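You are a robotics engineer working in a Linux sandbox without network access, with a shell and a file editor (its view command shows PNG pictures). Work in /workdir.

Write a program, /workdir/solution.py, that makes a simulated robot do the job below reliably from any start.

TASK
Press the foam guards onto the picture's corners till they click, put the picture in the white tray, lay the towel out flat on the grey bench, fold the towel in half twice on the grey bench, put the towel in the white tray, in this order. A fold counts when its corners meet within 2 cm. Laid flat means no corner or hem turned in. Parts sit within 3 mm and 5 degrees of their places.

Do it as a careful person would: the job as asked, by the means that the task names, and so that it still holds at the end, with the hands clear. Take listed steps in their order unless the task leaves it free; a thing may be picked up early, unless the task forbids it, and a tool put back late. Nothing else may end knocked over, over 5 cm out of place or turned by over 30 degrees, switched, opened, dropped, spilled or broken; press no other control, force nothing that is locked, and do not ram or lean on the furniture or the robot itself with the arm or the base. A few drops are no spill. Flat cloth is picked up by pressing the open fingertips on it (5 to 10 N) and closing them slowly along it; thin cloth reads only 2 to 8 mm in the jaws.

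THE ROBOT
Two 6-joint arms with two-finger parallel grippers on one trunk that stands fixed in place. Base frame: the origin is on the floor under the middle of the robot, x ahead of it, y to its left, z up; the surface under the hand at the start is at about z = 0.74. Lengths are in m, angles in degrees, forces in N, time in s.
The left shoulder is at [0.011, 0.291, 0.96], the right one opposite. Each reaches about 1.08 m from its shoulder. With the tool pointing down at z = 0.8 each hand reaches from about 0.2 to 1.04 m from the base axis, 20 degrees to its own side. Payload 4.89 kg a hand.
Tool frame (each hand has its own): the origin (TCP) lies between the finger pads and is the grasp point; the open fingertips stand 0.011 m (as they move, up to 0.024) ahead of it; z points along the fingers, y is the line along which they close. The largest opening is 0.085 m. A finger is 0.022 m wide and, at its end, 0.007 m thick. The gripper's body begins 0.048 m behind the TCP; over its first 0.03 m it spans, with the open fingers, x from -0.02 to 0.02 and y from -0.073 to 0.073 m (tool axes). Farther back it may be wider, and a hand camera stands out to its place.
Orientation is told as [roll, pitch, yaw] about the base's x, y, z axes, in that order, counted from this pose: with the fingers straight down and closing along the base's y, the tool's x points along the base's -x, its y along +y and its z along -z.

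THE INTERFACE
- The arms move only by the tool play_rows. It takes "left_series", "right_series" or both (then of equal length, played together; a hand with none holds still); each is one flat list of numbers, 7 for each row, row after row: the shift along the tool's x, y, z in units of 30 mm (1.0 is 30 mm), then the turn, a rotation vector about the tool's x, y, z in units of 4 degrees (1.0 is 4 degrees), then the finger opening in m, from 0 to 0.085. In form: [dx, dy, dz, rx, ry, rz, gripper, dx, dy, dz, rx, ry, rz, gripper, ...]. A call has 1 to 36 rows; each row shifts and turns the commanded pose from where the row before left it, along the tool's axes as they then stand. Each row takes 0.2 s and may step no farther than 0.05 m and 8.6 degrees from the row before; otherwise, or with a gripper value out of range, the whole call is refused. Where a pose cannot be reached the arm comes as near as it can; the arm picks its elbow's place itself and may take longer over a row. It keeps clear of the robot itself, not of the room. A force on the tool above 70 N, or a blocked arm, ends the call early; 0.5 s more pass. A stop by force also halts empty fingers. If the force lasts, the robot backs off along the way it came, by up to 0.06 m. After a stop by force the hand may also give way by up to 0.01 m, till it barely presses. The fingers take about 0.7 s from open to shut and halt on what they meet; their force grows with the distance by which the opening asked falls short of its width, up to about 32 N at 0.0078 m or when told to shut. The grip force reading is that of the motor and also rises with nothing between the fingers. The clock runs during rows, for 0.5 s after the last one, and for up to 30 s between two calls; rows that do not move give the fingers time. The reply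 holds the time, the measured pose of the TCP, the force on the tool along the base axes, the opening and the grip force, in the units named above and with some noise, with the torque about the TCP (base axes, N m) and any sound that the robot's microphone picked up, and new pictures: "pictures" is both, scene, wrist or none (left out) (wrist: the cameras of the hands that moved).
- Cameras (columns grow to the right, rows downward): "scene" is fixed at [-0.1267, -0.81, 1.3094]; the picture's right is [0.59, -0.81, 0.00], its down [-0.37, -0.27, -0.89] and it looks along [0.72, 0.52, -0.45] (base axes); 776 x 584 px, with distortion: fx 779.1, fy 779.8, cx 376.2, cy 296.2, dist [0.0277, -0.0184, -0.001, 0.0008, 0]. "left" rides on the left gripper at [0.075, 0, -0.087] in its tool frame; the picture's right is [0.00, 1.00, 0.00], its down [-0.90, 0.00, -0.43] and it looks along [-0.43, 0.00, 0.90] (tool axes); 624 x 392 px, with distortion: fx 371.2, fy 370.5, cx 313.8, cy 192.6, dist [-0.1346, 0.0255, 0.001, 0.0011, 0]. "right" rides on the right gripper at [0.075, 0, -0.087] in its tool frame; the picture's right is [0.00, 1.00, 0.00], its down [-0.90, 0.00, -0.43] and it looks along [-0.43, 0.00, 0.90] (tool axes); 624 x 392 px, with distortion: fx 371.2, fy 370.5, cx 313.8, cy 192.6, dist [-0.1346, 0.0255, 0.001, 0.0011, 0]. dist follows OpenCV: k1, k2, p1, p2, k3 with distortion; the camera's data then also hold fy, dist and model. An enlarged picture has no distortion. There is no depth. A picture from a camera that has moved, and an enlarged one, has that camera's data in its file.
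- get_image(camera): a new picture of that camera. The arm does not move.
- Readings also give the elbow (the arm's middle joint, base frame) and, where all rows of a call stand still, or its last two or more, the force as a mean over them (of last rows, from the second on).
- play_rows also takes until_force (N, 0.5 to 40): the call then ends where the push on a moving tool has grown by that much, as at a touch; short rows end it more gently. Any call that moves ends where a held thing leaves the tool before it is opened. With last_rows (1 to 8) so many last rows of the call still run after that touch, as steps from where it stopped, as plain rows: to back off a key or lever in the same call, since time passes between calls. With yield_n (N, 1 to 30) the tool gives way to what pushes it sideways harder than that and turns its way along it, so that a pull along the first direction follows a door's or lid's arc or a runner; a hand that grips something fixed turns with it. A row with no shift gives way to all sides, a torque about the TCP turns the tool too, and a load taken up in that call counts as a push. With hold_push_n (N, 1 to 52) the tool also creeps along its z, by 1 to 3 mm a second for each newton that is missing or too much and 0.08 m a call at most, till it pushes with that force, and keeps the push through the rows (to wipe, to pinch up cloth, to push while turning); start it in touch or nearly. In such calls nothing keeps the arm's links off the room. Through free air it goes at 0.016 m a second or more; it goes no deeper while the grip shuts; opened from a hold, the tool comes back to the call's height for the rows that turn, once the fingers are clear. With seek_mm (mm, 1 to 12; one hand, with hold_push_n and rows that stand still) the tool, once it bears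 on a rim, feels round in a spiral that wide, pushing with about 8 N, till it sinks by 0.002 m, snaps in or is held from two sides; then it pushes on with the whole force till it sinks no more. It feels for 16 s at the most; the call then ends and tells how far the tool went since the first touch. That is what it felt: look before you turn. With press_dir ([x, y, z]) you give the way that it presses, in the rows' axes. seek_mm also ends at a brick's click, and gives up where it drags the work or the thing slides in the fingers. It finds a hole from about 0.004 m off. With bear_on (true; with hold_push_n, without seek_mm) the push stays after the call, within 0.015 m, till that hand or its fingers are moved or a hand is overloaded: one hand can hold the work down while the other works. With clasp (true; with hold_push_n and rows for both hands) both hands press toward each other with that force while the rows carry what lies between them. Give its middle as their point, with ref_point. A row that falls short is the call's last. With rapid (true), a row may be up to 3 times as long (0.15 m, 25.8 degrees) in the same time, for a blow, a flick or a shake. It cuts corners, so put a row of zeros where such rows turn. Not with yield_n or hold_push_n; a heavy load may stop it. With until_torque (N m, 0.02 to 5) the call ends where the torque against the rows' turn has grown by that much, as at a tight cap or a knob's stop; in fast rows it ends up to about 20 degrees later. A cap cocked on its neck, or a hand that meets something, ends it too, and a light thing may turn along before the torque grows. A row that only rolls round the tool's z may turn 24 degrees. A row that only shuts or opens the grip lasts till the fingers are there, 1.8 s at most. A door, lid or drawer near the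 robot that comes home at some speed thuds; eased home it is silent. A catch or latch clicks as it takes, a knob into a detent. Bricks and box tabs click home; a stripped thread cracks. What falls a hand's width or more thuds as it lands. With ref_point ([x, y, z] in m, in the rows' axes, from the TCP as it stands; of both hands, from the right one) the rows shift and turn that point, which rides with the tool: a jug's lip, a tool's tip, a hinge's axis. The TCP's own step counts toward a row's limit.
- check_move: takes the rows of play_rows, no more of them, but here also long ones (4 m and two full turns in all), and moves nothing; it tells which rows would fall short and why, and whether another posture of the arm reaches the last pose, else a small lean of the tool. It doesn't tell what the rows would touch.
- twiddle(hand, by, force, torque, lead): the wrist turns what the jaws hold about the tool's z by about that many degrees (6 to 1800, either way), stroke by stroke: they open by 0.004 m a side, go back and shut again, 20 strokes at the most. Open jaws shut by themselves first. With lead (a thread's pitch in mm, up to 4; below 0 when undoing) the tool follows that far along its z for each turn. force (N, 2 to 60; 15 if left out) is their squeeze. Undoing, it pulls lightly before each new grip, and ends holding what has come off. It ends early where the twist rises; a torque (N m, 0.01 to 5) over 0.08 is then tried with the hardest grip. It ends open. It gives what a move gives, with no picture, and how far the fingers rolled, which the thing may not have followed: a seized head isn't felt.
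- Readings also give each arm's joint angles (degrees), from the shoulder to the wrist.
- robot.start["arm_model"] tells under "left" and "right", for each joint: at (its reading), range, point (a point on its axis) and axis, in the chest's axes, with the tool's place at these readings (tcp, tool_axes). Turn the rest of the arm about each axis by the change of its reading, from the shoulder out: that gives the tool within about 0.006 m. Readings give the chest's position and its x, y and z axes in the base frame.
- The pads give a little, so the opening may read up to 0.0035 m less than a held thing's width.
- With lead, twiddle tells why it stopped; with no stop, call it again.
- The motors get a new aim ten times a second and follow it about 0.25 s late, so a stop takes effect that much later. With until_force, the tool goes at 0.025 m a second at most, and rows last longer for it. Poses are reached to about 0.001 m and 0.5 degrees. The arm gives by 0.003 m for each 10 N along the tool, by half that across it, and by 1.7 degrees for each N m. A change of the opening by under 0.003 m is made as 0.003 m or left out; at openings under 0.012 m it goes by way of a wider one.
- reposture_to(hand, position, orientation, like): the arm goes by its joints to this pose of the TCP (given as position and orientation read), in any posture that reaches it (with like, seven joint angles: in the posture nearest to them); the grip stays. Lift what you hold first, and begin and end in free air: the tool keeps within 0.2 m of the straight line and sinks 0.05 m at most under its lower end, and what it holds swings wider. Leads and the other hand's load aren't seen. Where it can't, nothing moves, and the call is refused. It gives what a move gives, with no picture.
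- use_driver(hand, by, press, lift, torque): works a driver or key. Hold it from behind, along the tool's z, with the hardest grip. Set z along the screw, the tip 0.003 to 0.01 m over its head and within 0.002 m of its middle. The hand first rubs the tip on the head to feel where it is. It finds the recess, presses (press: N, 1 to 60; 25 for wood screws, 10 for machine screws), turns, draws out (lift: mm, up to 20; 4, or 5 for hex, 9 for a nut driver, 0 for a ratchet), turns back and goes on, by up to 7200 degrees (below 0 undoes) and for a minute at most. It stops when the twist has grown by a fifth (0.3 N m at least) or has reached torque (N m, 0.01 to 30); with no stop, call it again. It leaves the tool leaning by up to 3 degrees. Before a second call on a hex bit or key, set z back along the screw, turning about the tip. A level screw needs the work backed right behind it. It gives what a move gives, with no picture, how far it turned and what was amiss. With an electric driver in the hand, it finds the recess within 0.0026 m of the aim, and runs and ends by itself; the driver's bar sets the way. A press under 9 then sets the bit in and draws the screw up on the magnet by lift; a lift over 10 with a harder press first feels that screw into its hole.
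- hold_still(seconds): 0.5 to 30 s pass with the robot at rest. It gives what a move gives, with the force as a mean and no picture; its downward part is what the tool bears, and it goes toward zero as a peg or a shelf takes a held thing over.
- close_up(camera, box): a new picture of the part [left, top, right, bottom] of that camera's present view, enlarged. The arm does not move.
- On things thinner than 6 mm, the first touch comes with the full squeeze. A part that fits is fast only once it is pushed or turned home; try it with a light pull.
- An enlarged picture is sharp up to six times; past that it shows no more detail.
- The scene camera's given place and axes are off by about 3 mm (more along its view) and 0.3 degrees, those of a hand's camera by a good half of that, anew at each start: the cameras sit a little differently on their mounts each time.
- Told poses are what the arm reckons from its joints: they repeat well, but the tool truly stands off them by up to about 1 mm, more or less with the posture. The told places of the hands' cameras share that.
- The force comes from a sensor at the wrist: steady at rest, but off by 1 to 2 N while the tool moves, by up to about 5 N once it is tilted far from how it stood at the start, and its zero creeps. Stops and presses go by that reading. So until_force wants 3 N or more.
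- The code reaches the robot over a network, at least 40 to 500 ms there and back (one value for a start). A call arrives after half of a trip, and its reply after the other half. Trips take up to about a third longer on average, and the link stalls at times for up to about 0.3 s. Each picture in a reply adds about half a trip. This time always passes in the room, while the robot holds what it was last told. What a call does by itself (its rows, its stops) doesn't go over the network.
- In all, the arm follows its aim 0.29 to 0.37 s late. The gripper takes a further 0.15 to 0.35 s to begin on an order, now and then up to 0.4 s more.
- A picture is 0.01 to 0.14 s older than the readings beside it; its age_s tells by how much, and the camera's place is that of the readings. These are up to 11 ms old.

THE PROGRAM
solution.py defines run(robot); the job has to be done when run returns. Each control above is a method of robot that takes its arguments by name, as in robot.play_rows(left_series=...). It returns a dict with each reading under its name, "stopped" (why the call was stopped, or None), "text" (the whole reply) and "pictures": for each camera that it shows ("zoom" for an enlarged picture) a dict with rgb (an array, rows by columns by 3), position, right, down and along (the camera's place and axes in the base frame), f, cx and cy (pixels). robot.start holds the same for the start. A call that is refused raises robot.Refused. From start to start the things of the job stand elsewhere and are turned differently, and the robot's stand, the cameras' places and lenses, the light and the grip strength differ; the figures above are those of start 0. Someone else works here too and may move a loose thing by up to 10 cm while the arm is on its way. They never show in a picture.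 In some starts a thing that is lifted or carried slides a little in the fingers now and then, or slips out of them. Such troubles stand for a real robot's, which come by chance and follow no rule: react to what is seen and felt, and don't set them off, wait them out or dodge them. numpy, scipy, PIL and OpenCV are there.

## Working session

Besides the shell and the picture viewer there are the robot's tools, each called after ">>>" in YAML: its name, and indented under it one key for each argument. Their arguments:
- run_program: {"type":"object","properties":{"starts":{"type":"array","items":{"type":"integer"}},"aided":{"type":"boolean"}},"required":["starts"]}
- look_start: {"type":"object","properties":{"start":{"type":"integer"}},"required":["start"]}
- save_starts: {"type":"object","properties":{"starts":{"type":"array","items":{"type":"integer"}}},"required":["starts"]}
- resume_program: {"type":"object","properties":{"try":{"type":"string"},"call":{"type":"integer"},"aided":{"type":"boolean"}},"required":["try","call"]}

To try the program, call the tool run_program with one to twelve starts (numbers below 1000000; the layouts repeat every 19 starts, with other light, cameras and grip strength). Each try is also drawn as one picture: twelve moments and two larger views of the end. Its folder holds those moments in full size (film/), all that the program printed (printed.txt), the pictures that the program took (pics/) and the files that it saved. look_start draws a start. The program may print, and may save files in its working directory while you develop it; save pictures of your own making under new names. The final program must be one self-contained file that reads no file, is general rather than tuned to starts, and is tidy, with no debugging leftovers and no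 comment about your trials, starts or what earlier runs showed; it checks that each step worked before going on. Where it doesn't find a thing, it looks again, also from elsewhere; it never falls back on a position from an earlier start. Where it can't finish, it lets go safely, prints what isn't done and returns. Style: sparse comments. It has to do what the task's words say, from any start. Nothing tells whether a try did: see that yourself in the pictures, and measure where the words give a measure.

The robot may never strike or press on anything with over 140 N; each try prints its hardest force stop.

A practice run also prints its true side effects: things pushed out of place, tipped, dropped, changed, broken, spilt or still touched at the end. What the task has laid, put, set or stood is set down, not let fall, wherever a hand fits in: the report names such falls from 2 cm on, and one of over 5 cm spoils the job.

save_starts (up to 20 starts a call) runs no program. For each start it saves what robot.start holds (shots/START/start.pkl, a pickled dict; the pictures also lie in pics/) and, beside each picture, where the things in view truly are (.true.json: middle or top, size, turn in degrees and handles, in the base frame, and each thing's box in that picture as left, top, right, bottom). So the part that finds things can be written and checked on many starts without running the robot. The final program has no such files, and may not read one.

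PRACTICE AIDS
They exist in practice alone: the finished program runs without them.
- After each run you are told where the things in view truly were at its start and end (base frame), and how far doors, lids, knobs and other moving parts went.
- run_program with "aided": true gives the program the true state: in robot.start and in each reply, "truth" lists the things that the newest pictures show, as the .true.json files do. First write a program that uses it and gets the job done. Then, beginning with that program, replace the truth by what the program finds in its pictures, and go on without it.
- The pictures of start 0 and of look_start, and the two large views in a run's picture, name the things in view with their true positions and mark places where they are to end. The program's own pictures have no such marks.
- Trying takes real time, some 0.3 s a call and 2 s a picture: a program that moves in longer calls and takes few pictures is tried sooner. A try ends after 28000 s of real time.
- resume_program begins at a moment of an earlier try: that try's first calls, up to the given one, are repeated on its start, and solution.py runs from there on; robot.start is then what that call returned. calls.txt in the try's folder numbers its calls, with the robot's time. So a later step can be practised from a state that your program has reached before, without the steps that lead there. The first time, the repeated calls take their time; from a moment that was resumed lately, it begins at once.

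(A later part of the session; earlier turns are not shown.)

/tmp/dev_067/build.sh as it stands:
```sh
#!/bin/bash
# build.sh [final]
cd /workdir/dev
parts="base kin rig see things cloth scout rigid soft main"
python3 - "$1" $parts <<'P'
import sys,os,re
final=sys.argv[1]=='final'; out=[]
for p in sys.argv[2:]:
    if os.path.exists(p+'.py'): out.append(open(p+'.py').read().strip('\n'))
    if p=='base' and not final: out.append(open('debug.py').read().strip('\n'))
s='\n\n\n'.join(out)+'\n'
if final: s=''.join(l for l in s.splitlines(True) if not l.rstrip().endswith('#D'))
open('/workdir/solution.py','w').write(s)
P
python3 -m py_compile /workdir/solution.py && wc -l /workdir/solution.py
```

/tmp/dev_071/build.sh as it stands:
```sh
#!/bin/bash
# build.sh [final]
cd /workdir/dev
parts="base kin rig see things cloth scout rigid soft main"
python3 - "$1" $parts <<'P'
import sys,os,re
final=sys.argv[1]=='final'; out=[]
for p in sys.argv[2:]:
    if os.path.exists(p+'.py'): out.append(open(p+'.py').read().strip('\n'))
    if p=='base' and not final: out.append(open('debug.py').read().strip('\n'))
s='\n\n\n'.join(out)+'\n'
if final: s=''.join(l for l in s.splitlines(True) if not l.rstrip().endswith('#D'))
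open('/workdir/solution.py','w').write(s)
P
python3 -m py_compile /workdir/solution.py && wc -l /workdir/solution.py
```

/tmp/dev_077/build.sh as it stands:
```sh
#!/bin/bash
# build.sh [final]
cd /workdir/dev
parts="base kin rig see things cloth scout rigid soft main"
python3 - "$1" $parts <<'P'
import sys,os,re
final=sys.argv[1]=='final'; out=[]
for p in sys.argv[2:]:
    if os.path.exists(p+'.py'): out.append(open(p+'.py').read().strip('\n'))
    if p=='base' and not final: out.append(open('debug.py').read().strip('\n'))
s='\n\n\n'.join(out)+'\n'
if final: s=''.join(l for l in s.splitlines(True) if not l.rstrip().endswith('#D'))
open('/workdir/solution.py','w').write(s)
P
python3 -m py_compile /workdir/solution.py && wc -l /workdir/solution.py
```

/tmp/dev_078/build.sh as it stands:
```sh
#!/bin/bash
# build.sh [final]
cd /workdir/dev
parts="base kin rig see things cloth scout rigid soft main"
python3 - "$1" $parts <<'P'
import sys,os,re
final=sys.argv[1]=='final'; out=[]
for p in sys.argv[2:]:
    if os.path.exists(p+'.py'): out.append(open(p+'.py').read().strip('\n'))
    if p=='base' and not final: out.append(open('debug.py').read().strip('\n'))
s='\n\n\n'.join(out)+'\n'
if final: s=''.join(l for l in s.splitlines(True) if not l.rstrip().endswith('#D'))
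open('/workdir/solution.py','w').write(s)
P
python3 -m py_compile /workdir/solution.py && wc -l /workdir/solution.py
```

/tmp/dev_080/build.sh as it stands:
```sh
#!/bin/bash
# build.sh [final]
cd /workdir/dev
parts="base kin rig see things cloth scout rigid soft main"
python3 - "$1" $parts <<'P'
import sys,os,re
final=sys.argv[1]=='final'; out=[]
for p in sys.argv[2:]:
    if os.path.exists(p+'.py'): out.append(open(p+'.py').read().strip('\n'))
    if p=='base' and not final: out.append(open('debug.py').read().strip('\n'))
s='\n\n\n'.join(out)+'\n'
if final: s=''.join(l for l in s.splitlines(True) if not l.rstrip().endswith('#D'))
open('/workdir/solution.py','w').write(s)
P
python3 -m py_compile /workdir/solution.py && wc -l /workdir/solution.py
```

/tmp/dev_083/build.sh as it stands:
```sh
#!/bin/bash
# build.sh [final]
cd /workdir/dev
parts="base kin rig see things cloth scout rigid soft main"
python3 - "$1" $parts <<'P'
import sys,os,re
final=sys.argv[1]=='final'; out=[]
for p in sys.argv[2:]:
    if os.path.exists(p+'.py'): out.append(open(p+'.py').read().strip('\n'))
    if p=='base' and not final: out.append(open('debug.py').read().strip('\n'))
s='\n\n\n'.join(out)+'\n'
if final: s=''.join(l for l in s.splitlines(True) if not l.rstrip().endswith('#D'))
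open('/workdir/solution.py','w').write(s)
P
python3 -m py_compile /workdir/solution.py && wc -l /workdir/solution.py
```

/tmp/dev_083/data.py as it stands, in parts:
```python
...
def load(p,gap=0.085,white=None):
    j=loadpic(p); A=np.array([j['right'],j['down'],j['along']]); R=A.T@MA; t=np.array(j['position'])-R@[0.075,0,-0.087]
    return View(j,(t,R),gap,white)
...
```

>>> run_program:
  starts: [1007,1008,1009,1010,1011,1012,1013,1014,1015,1016,1017,1018]

```text
start 1007: the program ran to its end; ended at 1062 s after 315 calls; force stops 0; side effects: none; picture: runs/085_start1007/film.png
truly, at the start (base frame, m): corner guard middle [0.6, 0.221, 0.763], turned -164.0 degrees; corner guard middle [0.622, 0.148, 0.763], turned -164.0 degrees; corner guard middle [0.504, 0.193, 0.763], turned -164.0 degrees; corner guard middle [0.526, 0.12, 0.763], turned -164.0 degrees; picture middle [0.61, 0.011, 0.764], turned -164.0 degrees; white tray top [0.565, -0.541, 0.744], turned -94.0 degrees; towel middle [0.634, -0.219, 0.759], its own corners [[0.586, -0.234, 0.743], [0.639, -0.338, 0.743], [0.727, -0.087, 0.744], [0.532, -0.11, 0.743]], 31% lying open; grey bench top [0.77, -0.22, 0.74], turned -90.0 degrees; white tray middle [0.565, -0.541, 0.767], turned -94.0 degrees; picture board middle [0.588, 0.086, 0.749], turned -164.0 degrees
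truly, at the end (base frame, m): corner guard middle [0.655, -0.534, 0.763], turned 176.0 degrees; corner guard middle [0.648, -0.628, 0.763], turned 86.0 degrees; corner guard middle [0.515, -0.619, 0.763], turned -4.0 degrees; picture middle [0.585, -0.577, 0.754], turned 176.0 degrees; towel middle [0.547, -0.533, 0.774], its own corners [[0.471, -0.45, 0.755], [0.47, -0.45, 0.747], [0.459, -0.46, 0.747], [0.467, -0.456, 0.768]], 23% lying open; grey bench top [0.77, -0.22, 0.74], turned -90.0 degrees; white tray middle [0.564, -0.543, 0.767], turned -94.0 degrees

start 1008: the program ran to its end; ended at 574 s after 179 calls; force stops 0; side effects: none; picture: runs/085_start1008/film.png
truly, at the start (base frame, m): corner guard middle [0.479, 0.187, 0.763], turned -125.0 degrees; corner guard middle [0.542, 0.143, 0.763], turned -125.0 degrees; corner guard middle [0.422, 0.105, 0.763], turned -125.0 degrees; corner guard middle [0.484, 0.061, 0.763], turned -125.0 degrees; picture middle [0.618, 0.029, 0.764], turned -125.0 degrees; white tray top [0.524, -0.553, 0.744], turned -101.0 degrees; towel middle [0.505, -0.153, 0.761], its own corners [[0.462, -0.181, 0.743], [0.546, -0.265, 0.744], [0.542, -0.044, 0.766], [0.358, -0.145, 0.745]], 30% lying open; grey bench top [0.72, -0.22, 0.74], turned -90.0 degrees; picture board middle [0.554, 0.074, 0.749], turned -125.0 degrees; white tray middle [0.524, -0.553, 0.767], turned -101.0 degrees
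truly, at the end (base frame, m): corner guard middle [0.616, -0.553, 0.763], turned 170.0 degrees; corner guard middle [0.599, -0.645, 0.763], turned 80.0 degrees; corner guard middle [0.468, -0.621, 0.763], turned -10.0 degrees; picture middle [0.542, -0.587, 0.754], turned 170.0 degrees; towel middle [0.509, -0.54, 0.773], its own corners [[0.439, -0.454, 0.75], [0.432, -0.454, 0.771], [0.433, -0.458, 0.759], [0.433, -0.457, 0.751]], 23% lying open; grey bench top [0.72, -0.22, 0.74], turned -90.0 degrees; white tray middle [0.523, -0.553, 0.767], turned -100.0 degrees

start 1009: the program ran to its end; ended at 955 s after 271 calls; force stops 0; side effects: none; picture: runs/085_start1009/film.png
truly, at the start (base frame, m): corner guard middle [0.655, 0.179, 0.763], turned 177.0 degrees; corner guard middle [0.651, 0.103, 0.763], turned 177.0 degrees; corner guard middle [0.555, 0.184, 0.763], turned 177.0 degrees; corner guard middle [0.551, 0.108, 0.763], turned 177.0 degrees; picture middle [0.595, -0.022, 0.764], turned 177.0 degrees; towel middle [0.43, -0.212, 0.763], its own corners [[0.391, -0.238, 0.743], [0.492, -0.301, 0.743], [0.443, -0.078, 0.743], [0.292, -0.238, 0.743]], 25% lying open; grey bench top [0.67, -0.27, 0.74], turned -90.0 degrees; picture board middle [0.599, 0.056, 0.749], turned 177.0 degrees; white tray middle [0.458, -0.547, 0.767], turned -91.0 degrees
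truly, at the end (base frame, m): corner guard middle [0.549, -0.534, 0.763], turned 179.0 degrees; corner guard middle [0.547, -0.628, 0.763], turned 89.0 degrees; corner guard middle [0.413, -0.625, 0.763], turned 0.0 degrees; picture middle [0.481, -0.58, 0.754], turned 179.0 degrees; towel middle [0.441, -0.535, 0.775], its own corners [[0.357, -0.461, 0.747], [0.357, -0.463, 0.764], [0.364, -0.451, 0.756], [0.36, -0.461, 0.753]], 23% lying open; grey bench top [0.67, -0.27, 0.74], turned -90.0 degrees; white tray middle [0.458, -0.547, 0.767], turned -91.0 degrees

start 1010: the program ran to its end; ended at 523 s after 152 calls; force stops 0; side effects: none; picture: runs/085_start1010/film.png
truly, at the start (base frame, m): corner guard middle [0.686, -0.038, 0.763], turned 10.0 degrees; corner guard middle [0.673, 0.037, 0.763], turned 10.0 degrees; corner guard middle [0.784, -0.022, 0.763], turned 10.0 degrees; corner guard middle [0.772, 0.053, 0.763], turned 10.0 degrees; picture middle [0.701, 0.171, 0.764], turned 10.0 degrees; white tray top [0.612, -0.447, 0.744], turned -73.0 degrees; towel middle [0.555, -0.164, 0.762], its own corners [[0.523, -0.2, 0.743], [0.628, -0.254, 0.743], [0.55, -0.016, 0.744], [0.426, -0.171, 0.743]], 27% lying open; grey bench top [0.82, -0.17, 0.74], turned -90.0 degrees; white tray middle [0.612, -0.447, 0.767], turned -73.0 degrees; picture board middle [0.714, 0.094, 0.749], turned 10.0 degrees
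truly, at the end (base frame, m): corner guard middle [0.694, -0.404, 0.763], turned -163.0 degrees; corner guard middle [0.722, -0.493, 0.763], turned 106.0 degrees; corner guard middle [0.594, -0.532, 0.763], turned 17.0 degrees; picture middle [0.644, -0.468, 0.754], turned -163.0 degrees; towel middle [0.599, -0.443, 0.776], its own corners [[0.494, -0.396, 0.76], [0.493, -0.407, 0.753], [0.498, -0.402, 0.747], [0.491, -0.403, 0.769]], 23% lying open; grey bench top [0.82, -0.17, 0.74], turned -90.0 degrees; white tray middle [0.612, -0.447, 0.767], turned -73.0 degrees

start 1011: the program ran to its end; ended at 1208 s after 355 calls; force stops 1, the hardest at 71 N; side effects: none; picture: runs/085_start1011/film.png
truly, at the start (base frame, m): corner guard middle [0.615, 0.127, 0.763], turned 158.0 degrees; corner guard middle [0.587, 0.057, 0.763], turned 158.0 degrees; corner guard middle [0.522, 0.165, 0.763], turned 158.0 degrees; corner guard middle [0.494, 0.094, 0.763], turned 158.0 degrees; picture middle [0.493, -0.043, 0.764], turned 158.0 degrees; white tray top [0.463, -0.509, 0.744], turned -82.0 degrees; towel middle [0.474, -0.196, 0.767], its own corners [[0.445, -0.234, 0.743], [0.557, -0.266, 0.743], [0.457, -0.049, 0.764], [0.359, -0.257, 0.743]], 26% lying open; grey bench top [0.67, -0.27, 0.74], turned -90.0 degrees; picture board middle [0.522, 0.029, 0.749], turned 158.0 degrees; white tray middle [0.463, -0.509, 0.767], turned -82.0 degrees; orange t-shirt middle [0.671, -0.87, 0.772], its own corners (two of the hem, then the upper outer ends) [[0.586, -0.885, 0.742], [0.663, -0.867, 0.741], [0.719, -0.969, 0.741], [0.614, -0.796, 0.741]], the middle of its top edge [0.761, -0.898, 0.742], 20% lying open
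truly, at the end (base frame, m): corner guard middle [0.423, -0.59, 0.763], turned 8.0 degrees; corner guard middle [0.556, -0.573, 0.763], turned 98.0 degrees; corner guard middle [0.544, -0.48, 0.763], turned -172.0 degrees; picture middle [0.484, -0.535, 0.754], turned 7.0 degrees; white tray top [0.463, -0.509, 0.744], turned -82.0 degrees; towel middle [0.447, -0.497, 0.774], its own corners [[0.344, -0.448, 0.773], [0.348, -0.446, 0.747], [0.344, -0.447, 0.752], [0.346, -0.436, 0.758]], 23% lying open; grey bench top [0.67, -0.27, 0.74], turned -90.0 degrees; white tray middle [0.463, -0.509, 0.767], turned -82.0 degrees

start 1012: the program ran to its end; ended at 583 s after 175 calls; force stops 0; side effects: none; picture: runs/085_start1012/film.png
truly, at the start (base frame, m): corner guard middle [0.463, 0.211, 0.763], turned -170.0 degrees; corner guard middle [0.476, 0.136, 0.763], turned -170.0 degrees; corner guard middle [0.365, 0.193, 0.763], turned -170.0 degrees; corner guard middle [0.378, 0.118, 0.763], turned -170.0 degrees; picture middle [0.45, 0.001, 0.764], turned -170.0 degrees; towel middle [0.518, -0.137, 0.764], its own corners [[0.483, -0.169, 0.743], [0.591, -0.216, 0.743], [0.51, 0.013, 0.776], [0.382, -0.175, 0.743]], 26% lying open; grey bench top [0.67, -0.17, 0.74], turned -90.0 degrees; picture board middle [0.436, 0.078, 0.749], turned -170.0 degrees; white tray middle [0.474, -0.424, 0.767], turned -111.0 degrees
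truly, at the end (base frame, m): corner guard middle [0.565, -0.44, 0.763], turned 159.0 degrees; corner guard middle [0.531, -0.528, 0.763], turned 70.0 degrees; corner guard middle [0.407, -0.48, 0.763], turned -22.0 degrees; picture middle [0.486, -0.46, 0.754], turned 159.0 degrees; white tray top [0.474, -0.424, 0.744], turned -111.0 degrees; towel middle [0.465, -0.412, 0.775], its own corners [[0.408, -0.319, 0.747], [0.402, -0.317, 0.767], [0.405, -0.315, 0.759], [0.407, -0.315, 0.752]], 23% lying open; grey bench top [0.67, -0.17, 0.74], turned -90.0 degrees; white tray middle [0.474, -0.424, 0.767], turned -111.0 degrees

start 1013: the program ran to its end; ended at 1542 s after 455 calls; force stops 0; side effects: none; picture: runs/085_start1013/film.png
truly, at the start (base frame, m): corner guard middle [0.568, 0.107, 0.763], turned -18.0 degrees; corner guard middle [0.591, 0.18, 0.763], turned -18.0 degrees; corner guard middle [0.663, 0.077, 0.763], turned -18.0 degrees; corner guard middle [0.687, 0.149, 0.763], turned -18.0 degrees; picture middle [0.678, 0.286, 0.764], turned -18.0 degrees; white tray top [0.483, -0.477, 0.744], turned -90.0 degrees; towel middle [0.454, -0.053, 0.762], its own corners [[0.417, -0.078, 0.743], [0.511, -0.146, 0.743], [0.489, 0.087, 0.743], [0.315, -0.033, 0.743]], 26% lying open; grey bench top [0.72, -0.12, 0.74], turned -90.0 degrees; picture board middle [0.654, 0.212, 0.749], turned -18.0 degrees; white tray middle [0.483, -0.477, 0.767], turned -90.0 degrees
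truly, at the end (base frame, m): corner guard middle [0.574, -0.463, 0.763], turned -180.0 degrees; corner guard middle [0.574, -0.557, 0.763], turned 90.0 degrees; corner guard middle [0.441, -0.556, 0.763], turned 0.0 degrees; picture middle [0.507, -0.51, 0.754], turned 180.0 degrees; white tray top [0.483, -0.477, 0.744], turned -90.0 degrees; towel middle [0.463, -0.471, 0.773], its own corners [[0.375, -0.395, 0.76], [0.372, -0.396, 0.752], [0.375, -0.402, 0.747], [0.371, -0.404, 0.766]], 23% lying open; grey bench top [0.72, -0.12, 0.74], turned -90.0 degrees; white tray middle [0.483, -0.477, 0.767], turned -90.0 degrees

start 1014: the program ran to its end; ended at 527 s after 164 calls; force stops 0; side effects: none; picture: runs/085_start1014/film.png
truly, at the start (base frame, m): corner guard middle [0.521, 0.194, 0.763], turned -106.0 degrees; corner guard middle [0.595, 0.173, 0.763], turned -106.0 degrees; corner guard middle [0.494, 0.098, 0.763], turned -106.0 degrees; corner guard middle [0.568, 0.077, 0.763], turned -106.0 degrees; picture middle [0.704, 0.091, 0.764], turned -106.0 degrees; white tray top [0.545, -0.604, 0.744], turned -88.0 degrees; towel middle [0.658, -0.221, 0.759], its own corners [[0.612, -0.237, 0.743], [0.668, -0.339, 0.743], [0.76, -0.088, 0.743], [0.531, -0.131, 0.744]], 32% lying open; grey bench top [0.77, -0.27, 0.74], turned -90.0 degrees; picture board middle [0.629, 0.112, 0.749], turned -106.0 degrees; white tray middle [0.545, -0.604, 0.767], turned -88.0 degrees
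truly, at the end (base frame, m): corner guard middle [0.637, -0.583, 0.763], turned -179.0 degrees; corner guard middle [0.638, -0.676, 0.763], turned 90.0 degrees; corner guard middle [0.505, -0.678, 0.763], turned 0.0 degrees; picture middle [0.571, -0.63, 0.754], turned -179.0 degrees; towel middle [0.534, -0.591, 0.775], its own corners [[0.446, -0.514, 0.754], [0.444, -0.525, 0.752], [0.447, -0.525, 0.747], [0.441, -0.524, 0.764]], 23% lying open; grey bench top [0.77, -0.27, 0.74], turned -90.0 degrees; white tray middle [0.546, -0.602, 0.767], turned -89.0 degrees

start 1015: the program ran to its end; ended at 1530 s after 414 calls; force stops 0; side effects: none; picture: runs/085_start1015/film.png
truly, at the start (base frame, m): corner guard middle [0.711, 0.086, 0.763], turned 131.0 degrees; corner guard middle [0.654, 0.036, 0.763], turned 131.0 degrees; corner guard middle [0.646, 0.162, 0.763], turned 131.0 degrees; corner guard middle [0.588, 0.112, 0.763], turned 131.0 degrees; picture middle [0.525, -0.01, 0.764], turned 131.0 degrees; white tray top [0.509, -0.529, 0.744], turned -103.0 degrees; towel middle [0.598, -0.197, 0.761], its own corners [[0.548, -0.203, 0.743], [0.6, -0.307, 0.743], [0.689, -0.072, 0.744], [0.486, -0.114, 0.769]], 27% lying open; grey bench top [0.72, -0.27, 0.74], turned -90.0 degrees; white tray middle [0.509, -0.529, 0.767], turned -103.0 degrees; picture board middle [0.584, 0.041, 0.749], turned 131.0 degrees
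truly, at the end (base frame, m): corner guard middle [0.449, -0.593, 0.763], turned -13.0 degrees; corner guard middle [0.579, -0.623, 0.763], turned 77.0 degrees; corner guard middle [0.601, -0.532, 0.763], turned 167.0 degrees; picture middle [0.525, -0.562, 0.754], turned -13.0 degrees; towel middle [0.495, -0.516, 0.775], its own corners [[0.42, -0.432, 0.768], [0.425, -0.426, 0.747], [0.427, -0.425, 0.752], [0.426, -0.421, 0.756]], 23% lying open; grey bench top [0.72, -0.27, 0.74], turned -90.0 degrees; white tray middle [0.509, -0.528, 0.767], turned -103.0 degrees

start 1016: the program ran to its end; ended at 1205 s after 338 calls; force stops 0; side effects: none; picture: runs/085_start1016/film.png
truly, at the start (base frame, m): corner guard middle [0.774, 0.004, 0.763], turned 96.0 degrees; corner guard middle [0.699, -0.004, 0.763], turned 96.0 degrees; corner guard middle [0.764, 0.104, 0.763], turned 96.0 degrees; corner guard middle [0.688, 0.096, 0.763], turned 96.0 degrees; picture middle [0.566, 0.032, 0.764], turned 96.0 degrees; white tray top [0.516, -0.66, 0.744], turned -94.0 degrees; towel middle [0.536, -0.218, 0.761], its own corners [[0.495, -0.244, 0.743], [0.578, -0.324, 0.743], [0.562, -0.082, 0.743], [0.383, -0.206, 0.743]], 29% lying open; grey bench top [0.72, -0.32, 0.74], turned -90.0 degrees; picture board middle [0.644, 0.04, 0.749], turned 96.0 degrees; white tray middle [0.516, -0.66, 0.767], turned -94.0 degrees
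truly, at the end (base frame, m): corner guard middle [0.467, -0.736, 0.763], turned -4.0 degrees; corner guard middle [0.6, -0.744, 0.763], turned 86.0 degrees; corner guard middle [0.606, -0.651, 0.763], turned 176.0 degrees; picture middle [0.537, -0.693, 0.754], turned -4.0 degrees; towel middle [0.504, -0.653, 0.775], its own corners [[0.413, -0.585, 0.77], [0.419, -0.588, 0.747], [0.413, -0.585, 0.748], [0.416, -0.575, 0.757]], 22% lying open; grey bench top [0.72, -0.32, 0.74], turned -90.0 degrees; white tray middle [0.516, -0.661, 0.767], turned -94.0 degrees

start 1017: the program ran to its end; ended at 546 s after 166 calls; force stops 0; side effects: none; picture: runs/085_start1017/film.png
truly, at the start (base frame, m): corner guard middle [0.558, 0.076, 0.763], turned -56.0 degrees; corner guard middle [0.621, 0.118, 0.763], turned -56.0 degrees; corner guard middle [0.614, -0.007, 0.763], turned -56.0 degrees; corner guard middle [0.677, 0.036, 0.763], turned -56.0 degrees; picture middle [0.754, 0.149, 0.764], turned -56.0 degrees; white tray top [0.542, -0.507, 0.744], turned -82.0 degrees; towel middle [0.55, -0.165, 0.763], its own corners [[0.511, -0.185, 0.743], [0.604, -0.258, 0.743], [0.573, -0.034, 0.753], [0.416, -0.162, 0.743]], 23% lying open; grey bench top [0.77, -0.22, 0.74], turned -90.0 degrees; picture board middle [0.69, 0.105, 0.749], turned -56.0 degrees; white tray middle [0.542, -0.507, 0.767], turned -82.0 degrees
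truly, at the end (base frame, m): corner guard middle [0.632, -0.478, 0.763], turned -173.0 degrees; corner guard middle [0.644, -0.571, 0.763], turned 97.0 degrees; corner guard middle [0.512, -0.589, 0.763], turned 7.0 degrees; picture middle [0.572, -0.533, 0.754], turned -172.0 degrees; towel middle [0.524, -0.503, 0.773], its own corners [[0.428, -0.44, 0.763], [0.432, -0.438, 0.753], [0.426, -0.439, 0.747], [0.424, -0.452, 0.768]], 23% lying open; grey bench top [0.77, -0.22, 0.74], turned -90.0 degrees; white tray middle [0.542, -0.507, 0.767], turned -82.0 degrees

start 1018: the program ran to its end; ended at 890 s after 279 calls; force stops 0; side effects: none; picture: runs/085_start1018/film.png
truly, at the start (base frame, m): corner guard middle [0.498, 0.147, 0.763], turned 157.0 degrees; corner guard middle [0.468, 0.077, 0.763], turned 157.0 degrees; corner guard middle [0.406, 0.186, 0.763], turned 157.0 degrees; corner guard middle [0.376, 0.116, 0.763], turned 157.0 degrees; picture middle [0.373, -0.022, 0.764], turned 157.0 degrees; towel middle [0.403, -0.203, 0.762], its own corners [[0.361, -0.231, 0.743], [0.444, -0.314, 0.745], [0.453, -0.077, 0.761], [0.258, -0.195, 0.744]], 29% lying open; grey bench top [0.62, -0.22, 0.74], turned -90.0 degrees; picture board middle [0.403, 0.05, 0.749], turned 157.0 degrees; white tray middle [0.384, -0.571, 0.767], turned -85.0 degrees
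truly, at the end (base frame, m): corner guard middle [0.351, -0.654, 0.763], turned 6.0 degrees; corner guard middle [0.484, -0.642, 0.763], turned 96.0 degrees; corner guard middle [0.475, -0.549, 0.763], turned -175.0 degrees; picture middle [0.413, -0.601, 0.754], turned 5.0 degrees; white tray top [0.385, -0.571, 0.744], turned -85.0 degrees; towel middle [0.37, -0.564, 0.775], its own corners [[0.276, -0.502, 0.752], [0.273, -0.503, 0.758], [0.269, -0.506, 0.77], [0.276, -0.505, 0.747]], 23% lying open; grey bench top [0.62, -0.22, 0.74], turned -90.0 degrees; white tray middle [0.385, -0.571, 0.767], turned -85.0 degrees
```

```bash
cd /workdir; ls runs/085_start1011; cat > /tmp/e.py <<'E'
import numpy as np, itertools
D={1007:([[0.655,-0.534,176],[0.648,-0.628,86],[0.515,-0.619,-4]],[0.585,-0.577,176],[[0.471,-0.45],[0.47,-0.45],[0.459,-0.46],[0.467,-0.456]]),
1008:([[0.616,-0.553,170],[0.599,-0.645,80],[0.468,-0.621,-10]],[0.542,-0.587,170],[[0.439,-0.454],[0.432,-0.454],[0.433,-0.458],[0.433,-0.457]]),
1009:([[0.549,-0.534,179],[0.547,-0.628,89],[0.413,-0.625,0]],[0.481,-0.58,179],[[0.357,-0.461],[0.357,-0.463],[0.364,-0.451],[0.36,-0.461]]),
1010:([[0.694,-0.404,-163],[0.722,-0.493,106],[0.594,-0.532,17]],[0.644,-0.468,-163],[[0.494,-0.396],[0.493,-0.407],[0.498,-0.402],[0.491,-0.403]]),
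1011:([[0.423,-0.59,8],[0.556,-0.573,98],[0.544,-0.48,-172]],[0.484,-0.535,7],[[0.344,-0.448],[0.348,-0.446],[0.344,-0.447],[0.346,-0.436]]),
1012:([[0.565,-0.44,159],[0.531,-0.528,70],[0.407,-0.48,-22]],[0.486,-0.46,159],[[0.408,-0.319],[0.402,-0.317],[0.405,-0.315],[0.407,-0.315]]),
1013:([[0.574,-0.463,180],[0.574,-0.557,90],[0.441,-0.556,0]],[0.507,-0.51,180],[[0.375,-0.395],[0.372,-0.396],[0.375,-0.402],[0.371,-0.404]]),
1014:([[0.637,-0.583,-179],[0.638,-0.676,90],[0.505,-0.678,0]],[0.571,-0.63,-179],[[0.446,-0.514],[0.444,-0.525],[0.447,-0.525],[0.441,-0.524]]),
1015:([[0.449,-0.593,-13],[0.579,-0.623,77],[0.601,-0.532,167]],[0.525,-0.562,-13],[[0.42,-0.432],[0.425,-0.426],[0.427,-0.425],[0.426,-0.421]]),
1016:([[0.467,-0.736,-4],[0.6,-0.744,86],[0.606,-0.651,176]],[0.537,-0.693,-4],[[0.413,-0.585],[0.419,-0.588],[0.413,-0.585],[0.416,-0.575]]),
1017:([[0.632,-0.478,-173],[0.644,-0.571,97],[0.512,-0.589,7]],[0.572,-0.533,-172],[[0.428,-0.44],[0.432,-0.438],[0.426,-0.439],[0.424,-0.452]]),
1018:([[0.351,-0.654,6],[0.484,-0.642,96],[0.475,-0.549,-175]],[0.413,-0.601,5],[[0.276,-0.502],[0.273,-0.503],[0.269,-0.506],[0.276,-0.505]])}
for s,(G,P,C) in D.items():
    a=np.radians(P[2]); R=np.array([[np.cos(a),np.sin(a)],[-np.sin(a),np.cos(a)]])
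    e=[np.hypot(*(np.abs(R@(np.array(g[:2])-P[:2]))-(0.0665,0.0465)))*1000 for g in G]
    print(s,'guards mm',np.round(e,1),'spread %.0f'%(1000*max(np.hypot(*np.subtract(p,q)) for p,q in itertools.combinations(C,2))))
E
python3 /tmp/e.py; cat runs/085_*/printed.txt; grep -v "play_rows$" runs/085_start1011/calls.txt | head
```

```text
calls.txt
film
film.png
pics
printed.txt
solution.py
1007 guards mm [1.3 0.1 0.5] spread 16
1008 guards mm [0.5 0.8 0.5] spread 7
1009 guards mm [1.  0.5 0.8] spread 14
1010 guards mm [0.1 0.8 0.1] spread 11
1011 guards mm [1.  0.3 0.8] spread 12
1012 guards mm [0.5 0.9 0.5] spread 6
1013 guards mm [0.7 0.7 0.7] spread 10
1014 guards mm [0.7 0.7 0.5] spread 11
1015 guards mm [1.  0.8 0.8] spread 13
1016 guards mm [1.3 0.1 0.6] spread 13
1017 guards mm [0.7 1.3 0.9] spread 16
1018 guards mm [0.9 0.8 0.2] spread 8
```

View /workdir/runs/085_start1011/film.png

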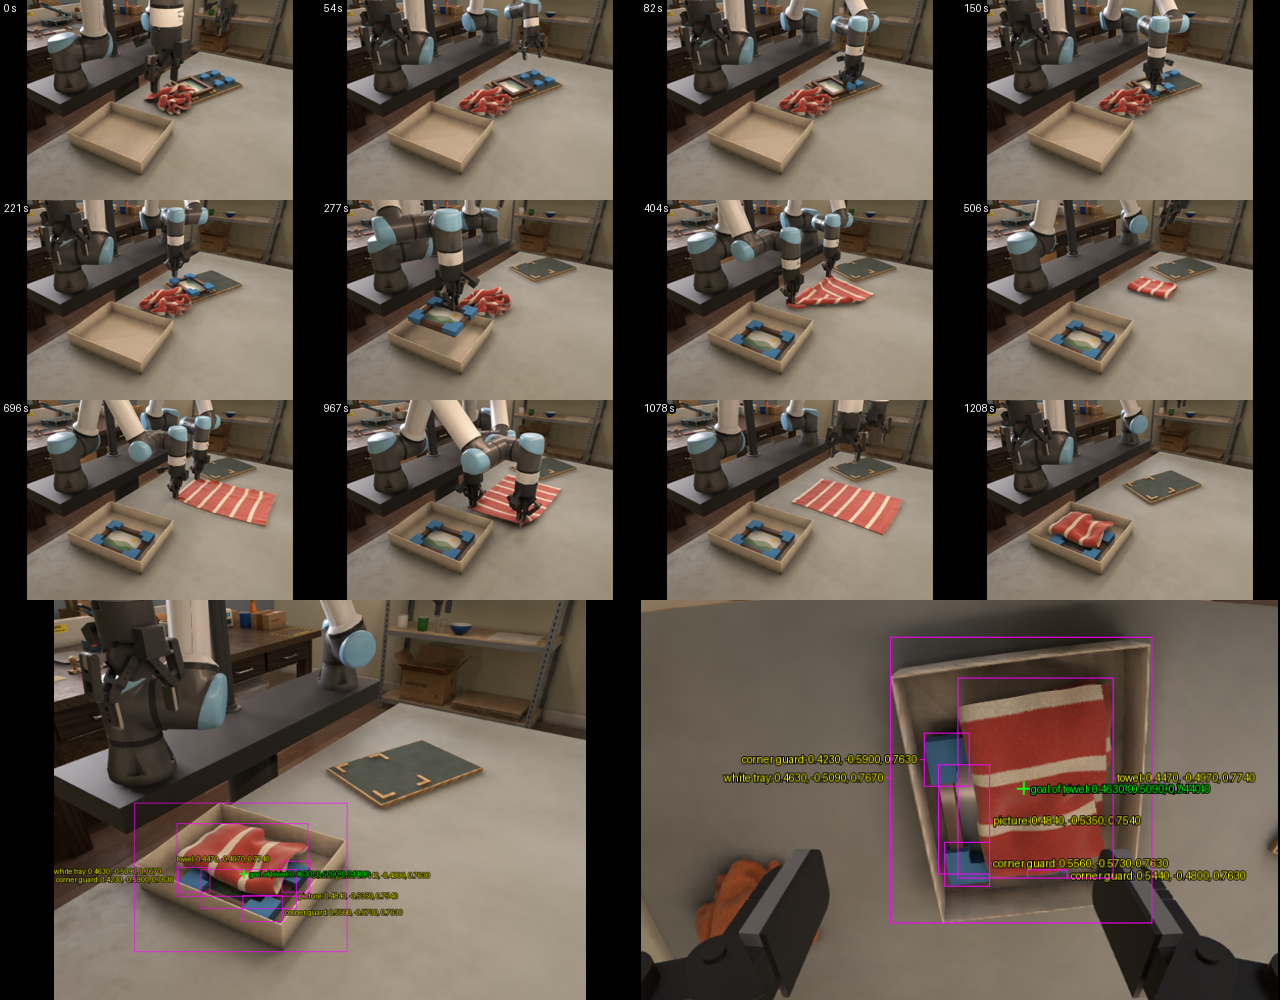

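```bash
cd /workdir; grep -H " ! " runs/0[678]*/log.txt | grep -iE "70 N|above|force of|blocked|overload" | cut -c6-220 | tail -20; python3 - <<'E'
import glob,json,cv2,numpy as np
T={1007:(0.585,-0.577),1008:(0.542,-0.587),1009:(0.481,-0.58),1010:(0.644,-0.468),1011:(0.484,-0.535),1012:(0.486,-0.46),1013:(0.507,-0.51),1014:(0.571,-0.63),1015:(0.525,-0.562),1016:(0.537,-0.693),1017:(0.572,-0.533),1018:(0.413,-0.601)}
ims=[]
for s,p in T.items():
    F=[f for f in sorted(glob.glob('runs/085_start%d/pics/*right.json'%s)) for j in [json.load(open(f))] if np.hypot(j['position'][0]-p[0],j['position'][1]-p[1])<0.04 and j['position'][2]<0.99]
    im=cv2.imread(F[-1][:-4]+'png')[:, 120:510]; cv2.putText(im,str(s),(5,380),0,0.8,(0,255,255),2); ims.append(cv2.resize(im,(312,314)))
cv2.imwrite('/tmp/a.png',np.vstack([np.hstack(ims[i:i+4]) for i in (0,4,8)]))
E
```

```text
067_start37/log.txt:  80.3   ! 27 stopped in row 5 (left hand): the force on the tool passed its limit at 70 N (the readings are from after the stop); the commanded pose is now the measured one
073_start49/log.txt: 490.0   ! 163 stopped in row 4 (left hand): the arm was blocked (arm near the other arm); the commanded pose is now the measured one
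078_start68/log.txt: 501.8   ! 152 stopped in row 2 (left hand): the arm was blocked (arm near the other arm); the commanded pose is now the measured one
082_start1/log.txt:  56.1   ! 21 stopped in row 3 (left hand): the force on the tool passed its limit at 70 N (the readings are from after the stop); the commanded pose is now the measured one
082_start1/log.txt: 134.3   ! 51 stopped in row 3 (left hand): the force on the tool passed its limit at 70 N (the readings are from after the stop); the commanded pose is now the measured one
082_start1/log.txt: 142.7   ! 55 stopped in row 3 (left hand): the force on the tool passed its limit at 70 N (the readings are from after the stop); the commanded pose is now the measured one
082_start1/log.txt: 177.1   ! 70 stopped in row 3 (left hand): the force on the tool passed its limit at 70 N (the readings are from after the stop); the commanded pose is now the measured one
```

View /tmp/a.png

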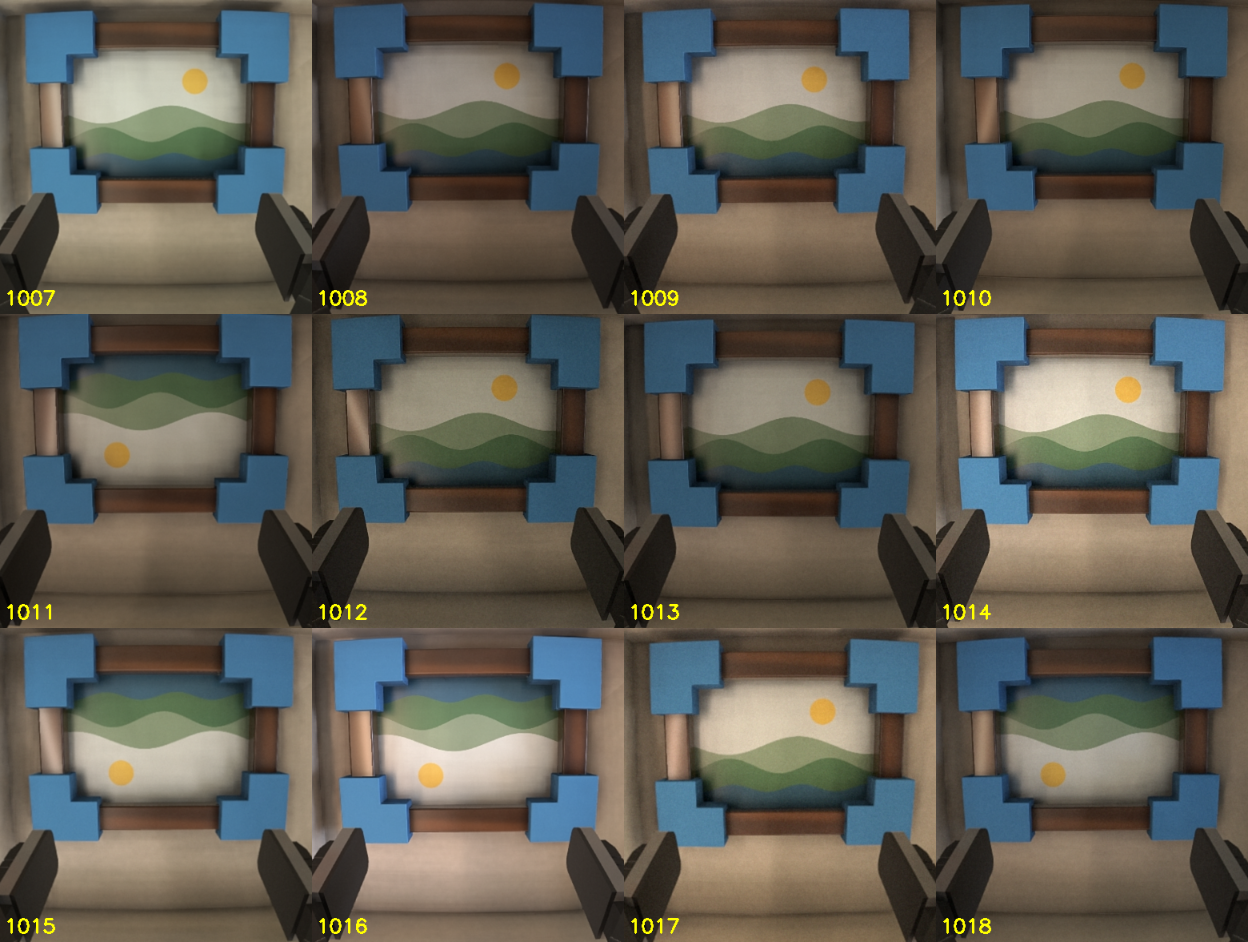

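```bash
cd /workdir; python3 - <<'E'
import glob,json,numpy as np
t=[float(l.split()[1]) for l in open('runs/085_start1011/calls.txt')]
d=np.diff([0]+t)
for i in range(0,len(d),30): print(i+1,'%.0f:'%t[i],' '.join('%.1f'%x for x in d[i:i+30]))
j=json.load(open(sorted(glob.glob('runs/085_start1011/pics/*json'))[20])); print(list(j))
print(' '.join(f.split('/')[-1][:5] for f in sorted(glob.glob('runs/085_start1011/pics/*json'))))
E
grep -B3 -A3 "passed its limit" runs/067_start37/log.txt runs/082_start1/log.txt | cut -c1-200 | head -24; ls runs/085_start1011/film
```

```text
1 2: 2.5 2.3 13.0 1.1 1.6 4.2 0.9 2.2 3.7 2.6 5.0 4.8 2.8 4.0 3.5 8.2 4.0 3.4 1.2 1.5 2.6 3.2 1.5 1.7 17.4 1.6 2.2 1.8 2.0 1.0
31 109: 1.8 3.0 1.3 1.4 2.4 4.4 1.5 1.8 17.3 1.6 2.2 1.9 1.9 1.1 3.8 7.2 1.3 1.5 3.2 4.4 1.5 1.3 5.6 1.6 2.0 1.8 2.0 1.0 3.8 3.2
61 198: 1.2 1.5 3.4 7.2 1.6 1.4 4.8 1.5 2.2 1.9 2.0 1.0 6.2 1.1 3.3 1.6 5.3 2.7 2.0 2.7 2.4 5.4 2.3 1.1 3.2 1.6 5.7 4.6 1.9 5.0
91 285: 1.3 2.0 4.6 6.9 4.0 3.6 8.2 4.2 6.2 1.2 2.3 2.1 8.7 1.0 4.6 3.7 8.0 1.6 2.2 3.6 6.0 1.2 2.4 2.0 8.4 1.5 4.2 4.5 8.0 2.1
121 407: 2.2 3.6 6.9 1.2 2.5 2.4 4.0 1.0 4.4 1.8 8.0 2.2 2.8 3.6 5.8 8.0 1.3 4.6 3.6 3.0 2.4 2.4 5.9 1.3 4.5 2.7 2.4 3.2 3.8 2.1
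151 513: 5.1 1.2 2.6 2.6 4.6 1.1 2.6 2.4 2.4 3.6 4.7 1.1 2.5 2.1 3.1 1.6 2.2 2.3 2.4 1.0 3.4 2.1 8.0 2.2 2.9 3.6 5.7 1.2 2.5 2.2
181 601: 8.2 1.0 3.5 4.4 8.0 2.2 2.2 3.6 6.2 1.2 2.2 2.5 8.2 1.0 4.4 1.2 8.0 2.1 3.2 3.7 5.5 4.4 6.6 1.1 2.4 2.5 3.3 1.0 3.2 2.0
211 710: 8.0 2.1 2.8 3.6 5.5 7.1 1.4 4.4 3.6 3.0 2.4 2.2 5.0 1.4 4.8 2.8 2.4 3.4 3.9 2.4 4.6 1.2 2.6 2.7 4.4 1.0 2.5 2.4 2.4 3.4
241 806: 5.0 1.1 2.4 2.3 8.3 1.6 3.4 4.4 8.0 2.2 2.1 3.7 5.8 1.2 2.4 2.2 7.6 0.9 3.8 4.2 8.0 1.6 2.2 3.6 4.4 4.4 1.2 2.4 2.4 3.8
271 909: 1.0 3.4 4.4 8.0 2.2 2.2 3.6 7.9 1.2 2.4 2.4 7.4 1.0 2.2 2.4 7.0 1.0 2.9 2.4 2.4 2.5 4.2 5.7 7.7 1.2 2.4 2.3 7.9 1.0 3.2
301 1016: 2.5 8.0 2.2 2.6 3.6 5.6 6.9 1.1 2.4 2.5 2.4 1.6 4.8 1.9 8.0 2.4 2.9 3.6 5.5 8.0 1.4 4.6 3.6 3.0 2.4 1.8 5.6 1.3 4.4 3.0
331 1126: 2.4 3.2 3.8 4.2 6.0 1.4 5.8 2.6 5.0 2.8 3.6 5.6 1.8 2.9 5.5 1.7 4.4 1.6 3.0 4.3 1.8 2.6 1.6 2.4 4.5
['position', 'right', 'down', 'along', 'f', 'cx', 'cy', 'fy', 'dist', 'model', 'age_s']
000_l 000_r 000_s 001_l 001_r 002_l 002_r 014_l 014_r 016_l 016_r 017_l 019_l 020_l 022_l 024_l 025_l 031_l 043_l 044_l 049_l 061_l 062_l 067_l 078_l 080_l 084_l 095_l 103_l 104_l 105_r 106_l 106_r 107_r 113_l 119_l 119_r 121_r 122_r 123_r 124_r 126_r 140_l 140_r 154_l 154_r 167_l 167_r 169_l 169_r 177_l 177_r 184_l 184_r 186_r 197_l 197_r 214_l 214_r 227_l 227_r 241_l 241_r 242_l 242_r 243_r 256_l 256_r 257_l 257_r 265_l 265_r 272_l 272_r 274_r 284_l 284_r 297_l 297_r 310_l 310_r 311_l 311_r 324_l 324_r 340_l 340_r 341_l 341_r 354_l 354_r 355_l 355_r 367_l 367_r 369_l 369_r 376_l 376_r 383_l 383_r 384_r 394_r 395_l 400_l 406_l
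runs/067_start37/log.txt-  68.6  press -1.7 True [-5.5  5.6 36.2]
runs/067_start37/log.txt-  71.6 frame (1.3 0.1 -0.5) loose 3
runs/067_start37/log.txt-  75.0 guard [0.79, 0.34, 0.15] (0.1 0.9 -0.4)
runs/067_start37/log.txt:  80.3   ! 27 stopped in row 5 (left hand): the force on the tool passed its limit at 70 N (the readings are from after the stop); the commanded pose is now the measured one
runs/067_start37/log.txt-  80.3  grip 0.0339 8.0 [ 1.   0.2 -0.8] inhand [-1, -1, 1] over 1.9
runs/067_start37/log.txt-  84.2 frame (0.9 -0.1 -0.5) loose 3
runs/067_start37/log.txt-  87.6 guard [0.67, 0.35, 0.23] (-0.0 1.3 -0.1)
--
runs/082_start1/log.txt-  46.8 T 0 0.031 [-2.5, -2.9, -0.6] 0.0333 10.5 inhand [3, 0, 1] False | 0.0333 9.6 inhand [2, 0, 1] False
runs/082_start1/log.txt-  54.9   ! 20 stopped in row 2 (left hand): the held thing left the tool; the commanded pose is now the measured one
runs/082_start1/log.txt-  54.9 T 0 0.034 [-1.4, 0.0, -1.5] 0.0347 10.1 inhand [2, 1, 3] False | 0.0357 0.2 inhand [4, -2, 32] True
runs/082_start1/log.txt:  56.1   ! 21 stopped in row 3 (left hand): the force on the tool passed its limit at 70 N (the readings are from after the stop); the commanded pose is now the measured one
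runs/082_start1/log.txt-  61.9 shot
runs/082_start1/log.txt-  63.3 T 0 0.027 [-2.3, 1.1, -0.5] 0.0303 18.8 inhand [4, 7, 1] False | 0.0303 19.4 inhand [4, 7, 1] False
runs/082_start1/log.txt-  71.4 T 0 0.031 [1.3, 2.6, -0.6] 0.0333 9.3 inhand [0, 0, 0] False | 0.0326 11.2 inhand [1, 1, 0] False
--
runs/082_start1/log.txt- 124.6 T 1 0.031 [2.4, -2.5, 0.5] 0.034 10.3 inhand [0, 0, 0] False | 0.0333 9.9 inhand [-1, 0, 0] False
runs/082_start1/log.txt- 133.1   ! 50 stopped in row 2 (left hand): the held thing left the tool; the commanded pose is now the measured one
runs/082_start1/log.txt- 133.1 T 1 0.034 [0.8, 2.7, -0.6] 0.0296 22.6 inhand [1, 0, 2] False | 0.034 0.0 inhand [0, 0, 31] True
runs/082_start1/log.txt: 134.3   ! 51 stopped in row 3 (left hand): the force on the tool passed its limit at 70 N (the readings are from after the stop); the commanded pose is now the measured one
runs/082_start1/log.txt- 137.7   ! 52 stopped in row 8 (left hand): the held thing left the tool; the commanded pose is now the measured one
runs/082_start1/log.txt- 139.4 shot
runs/082_start1/log.txt- 141.5 T 1 0.027 [-0.2, -2.8, 0.8] 0.0252 2.2 inhand [0, 5, 11] True | 0.0272 0.1 inhand [0, 5, 30] False
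runs/082_start1/log.txt: 142.7   ! 55 stopped in row 3 (left hand): the force on the tool passed its limit at 70 N (the readings are from after the stop); the commanded pose is now the measured one
00_0s.png
01_54s.png
02_82s.png
03_150s.png
04_221s.png
05_277s.png
06_404s.png
07_506s.png
08_696s.png
09_967s.png
10_1078s.png
11_1208s.png
```

```bash
cd /workdir; cmp solution.py /tmp/final_085.py && echo same; dev/build.sh
```

```text
same
1705 /workdir/solution.py
```

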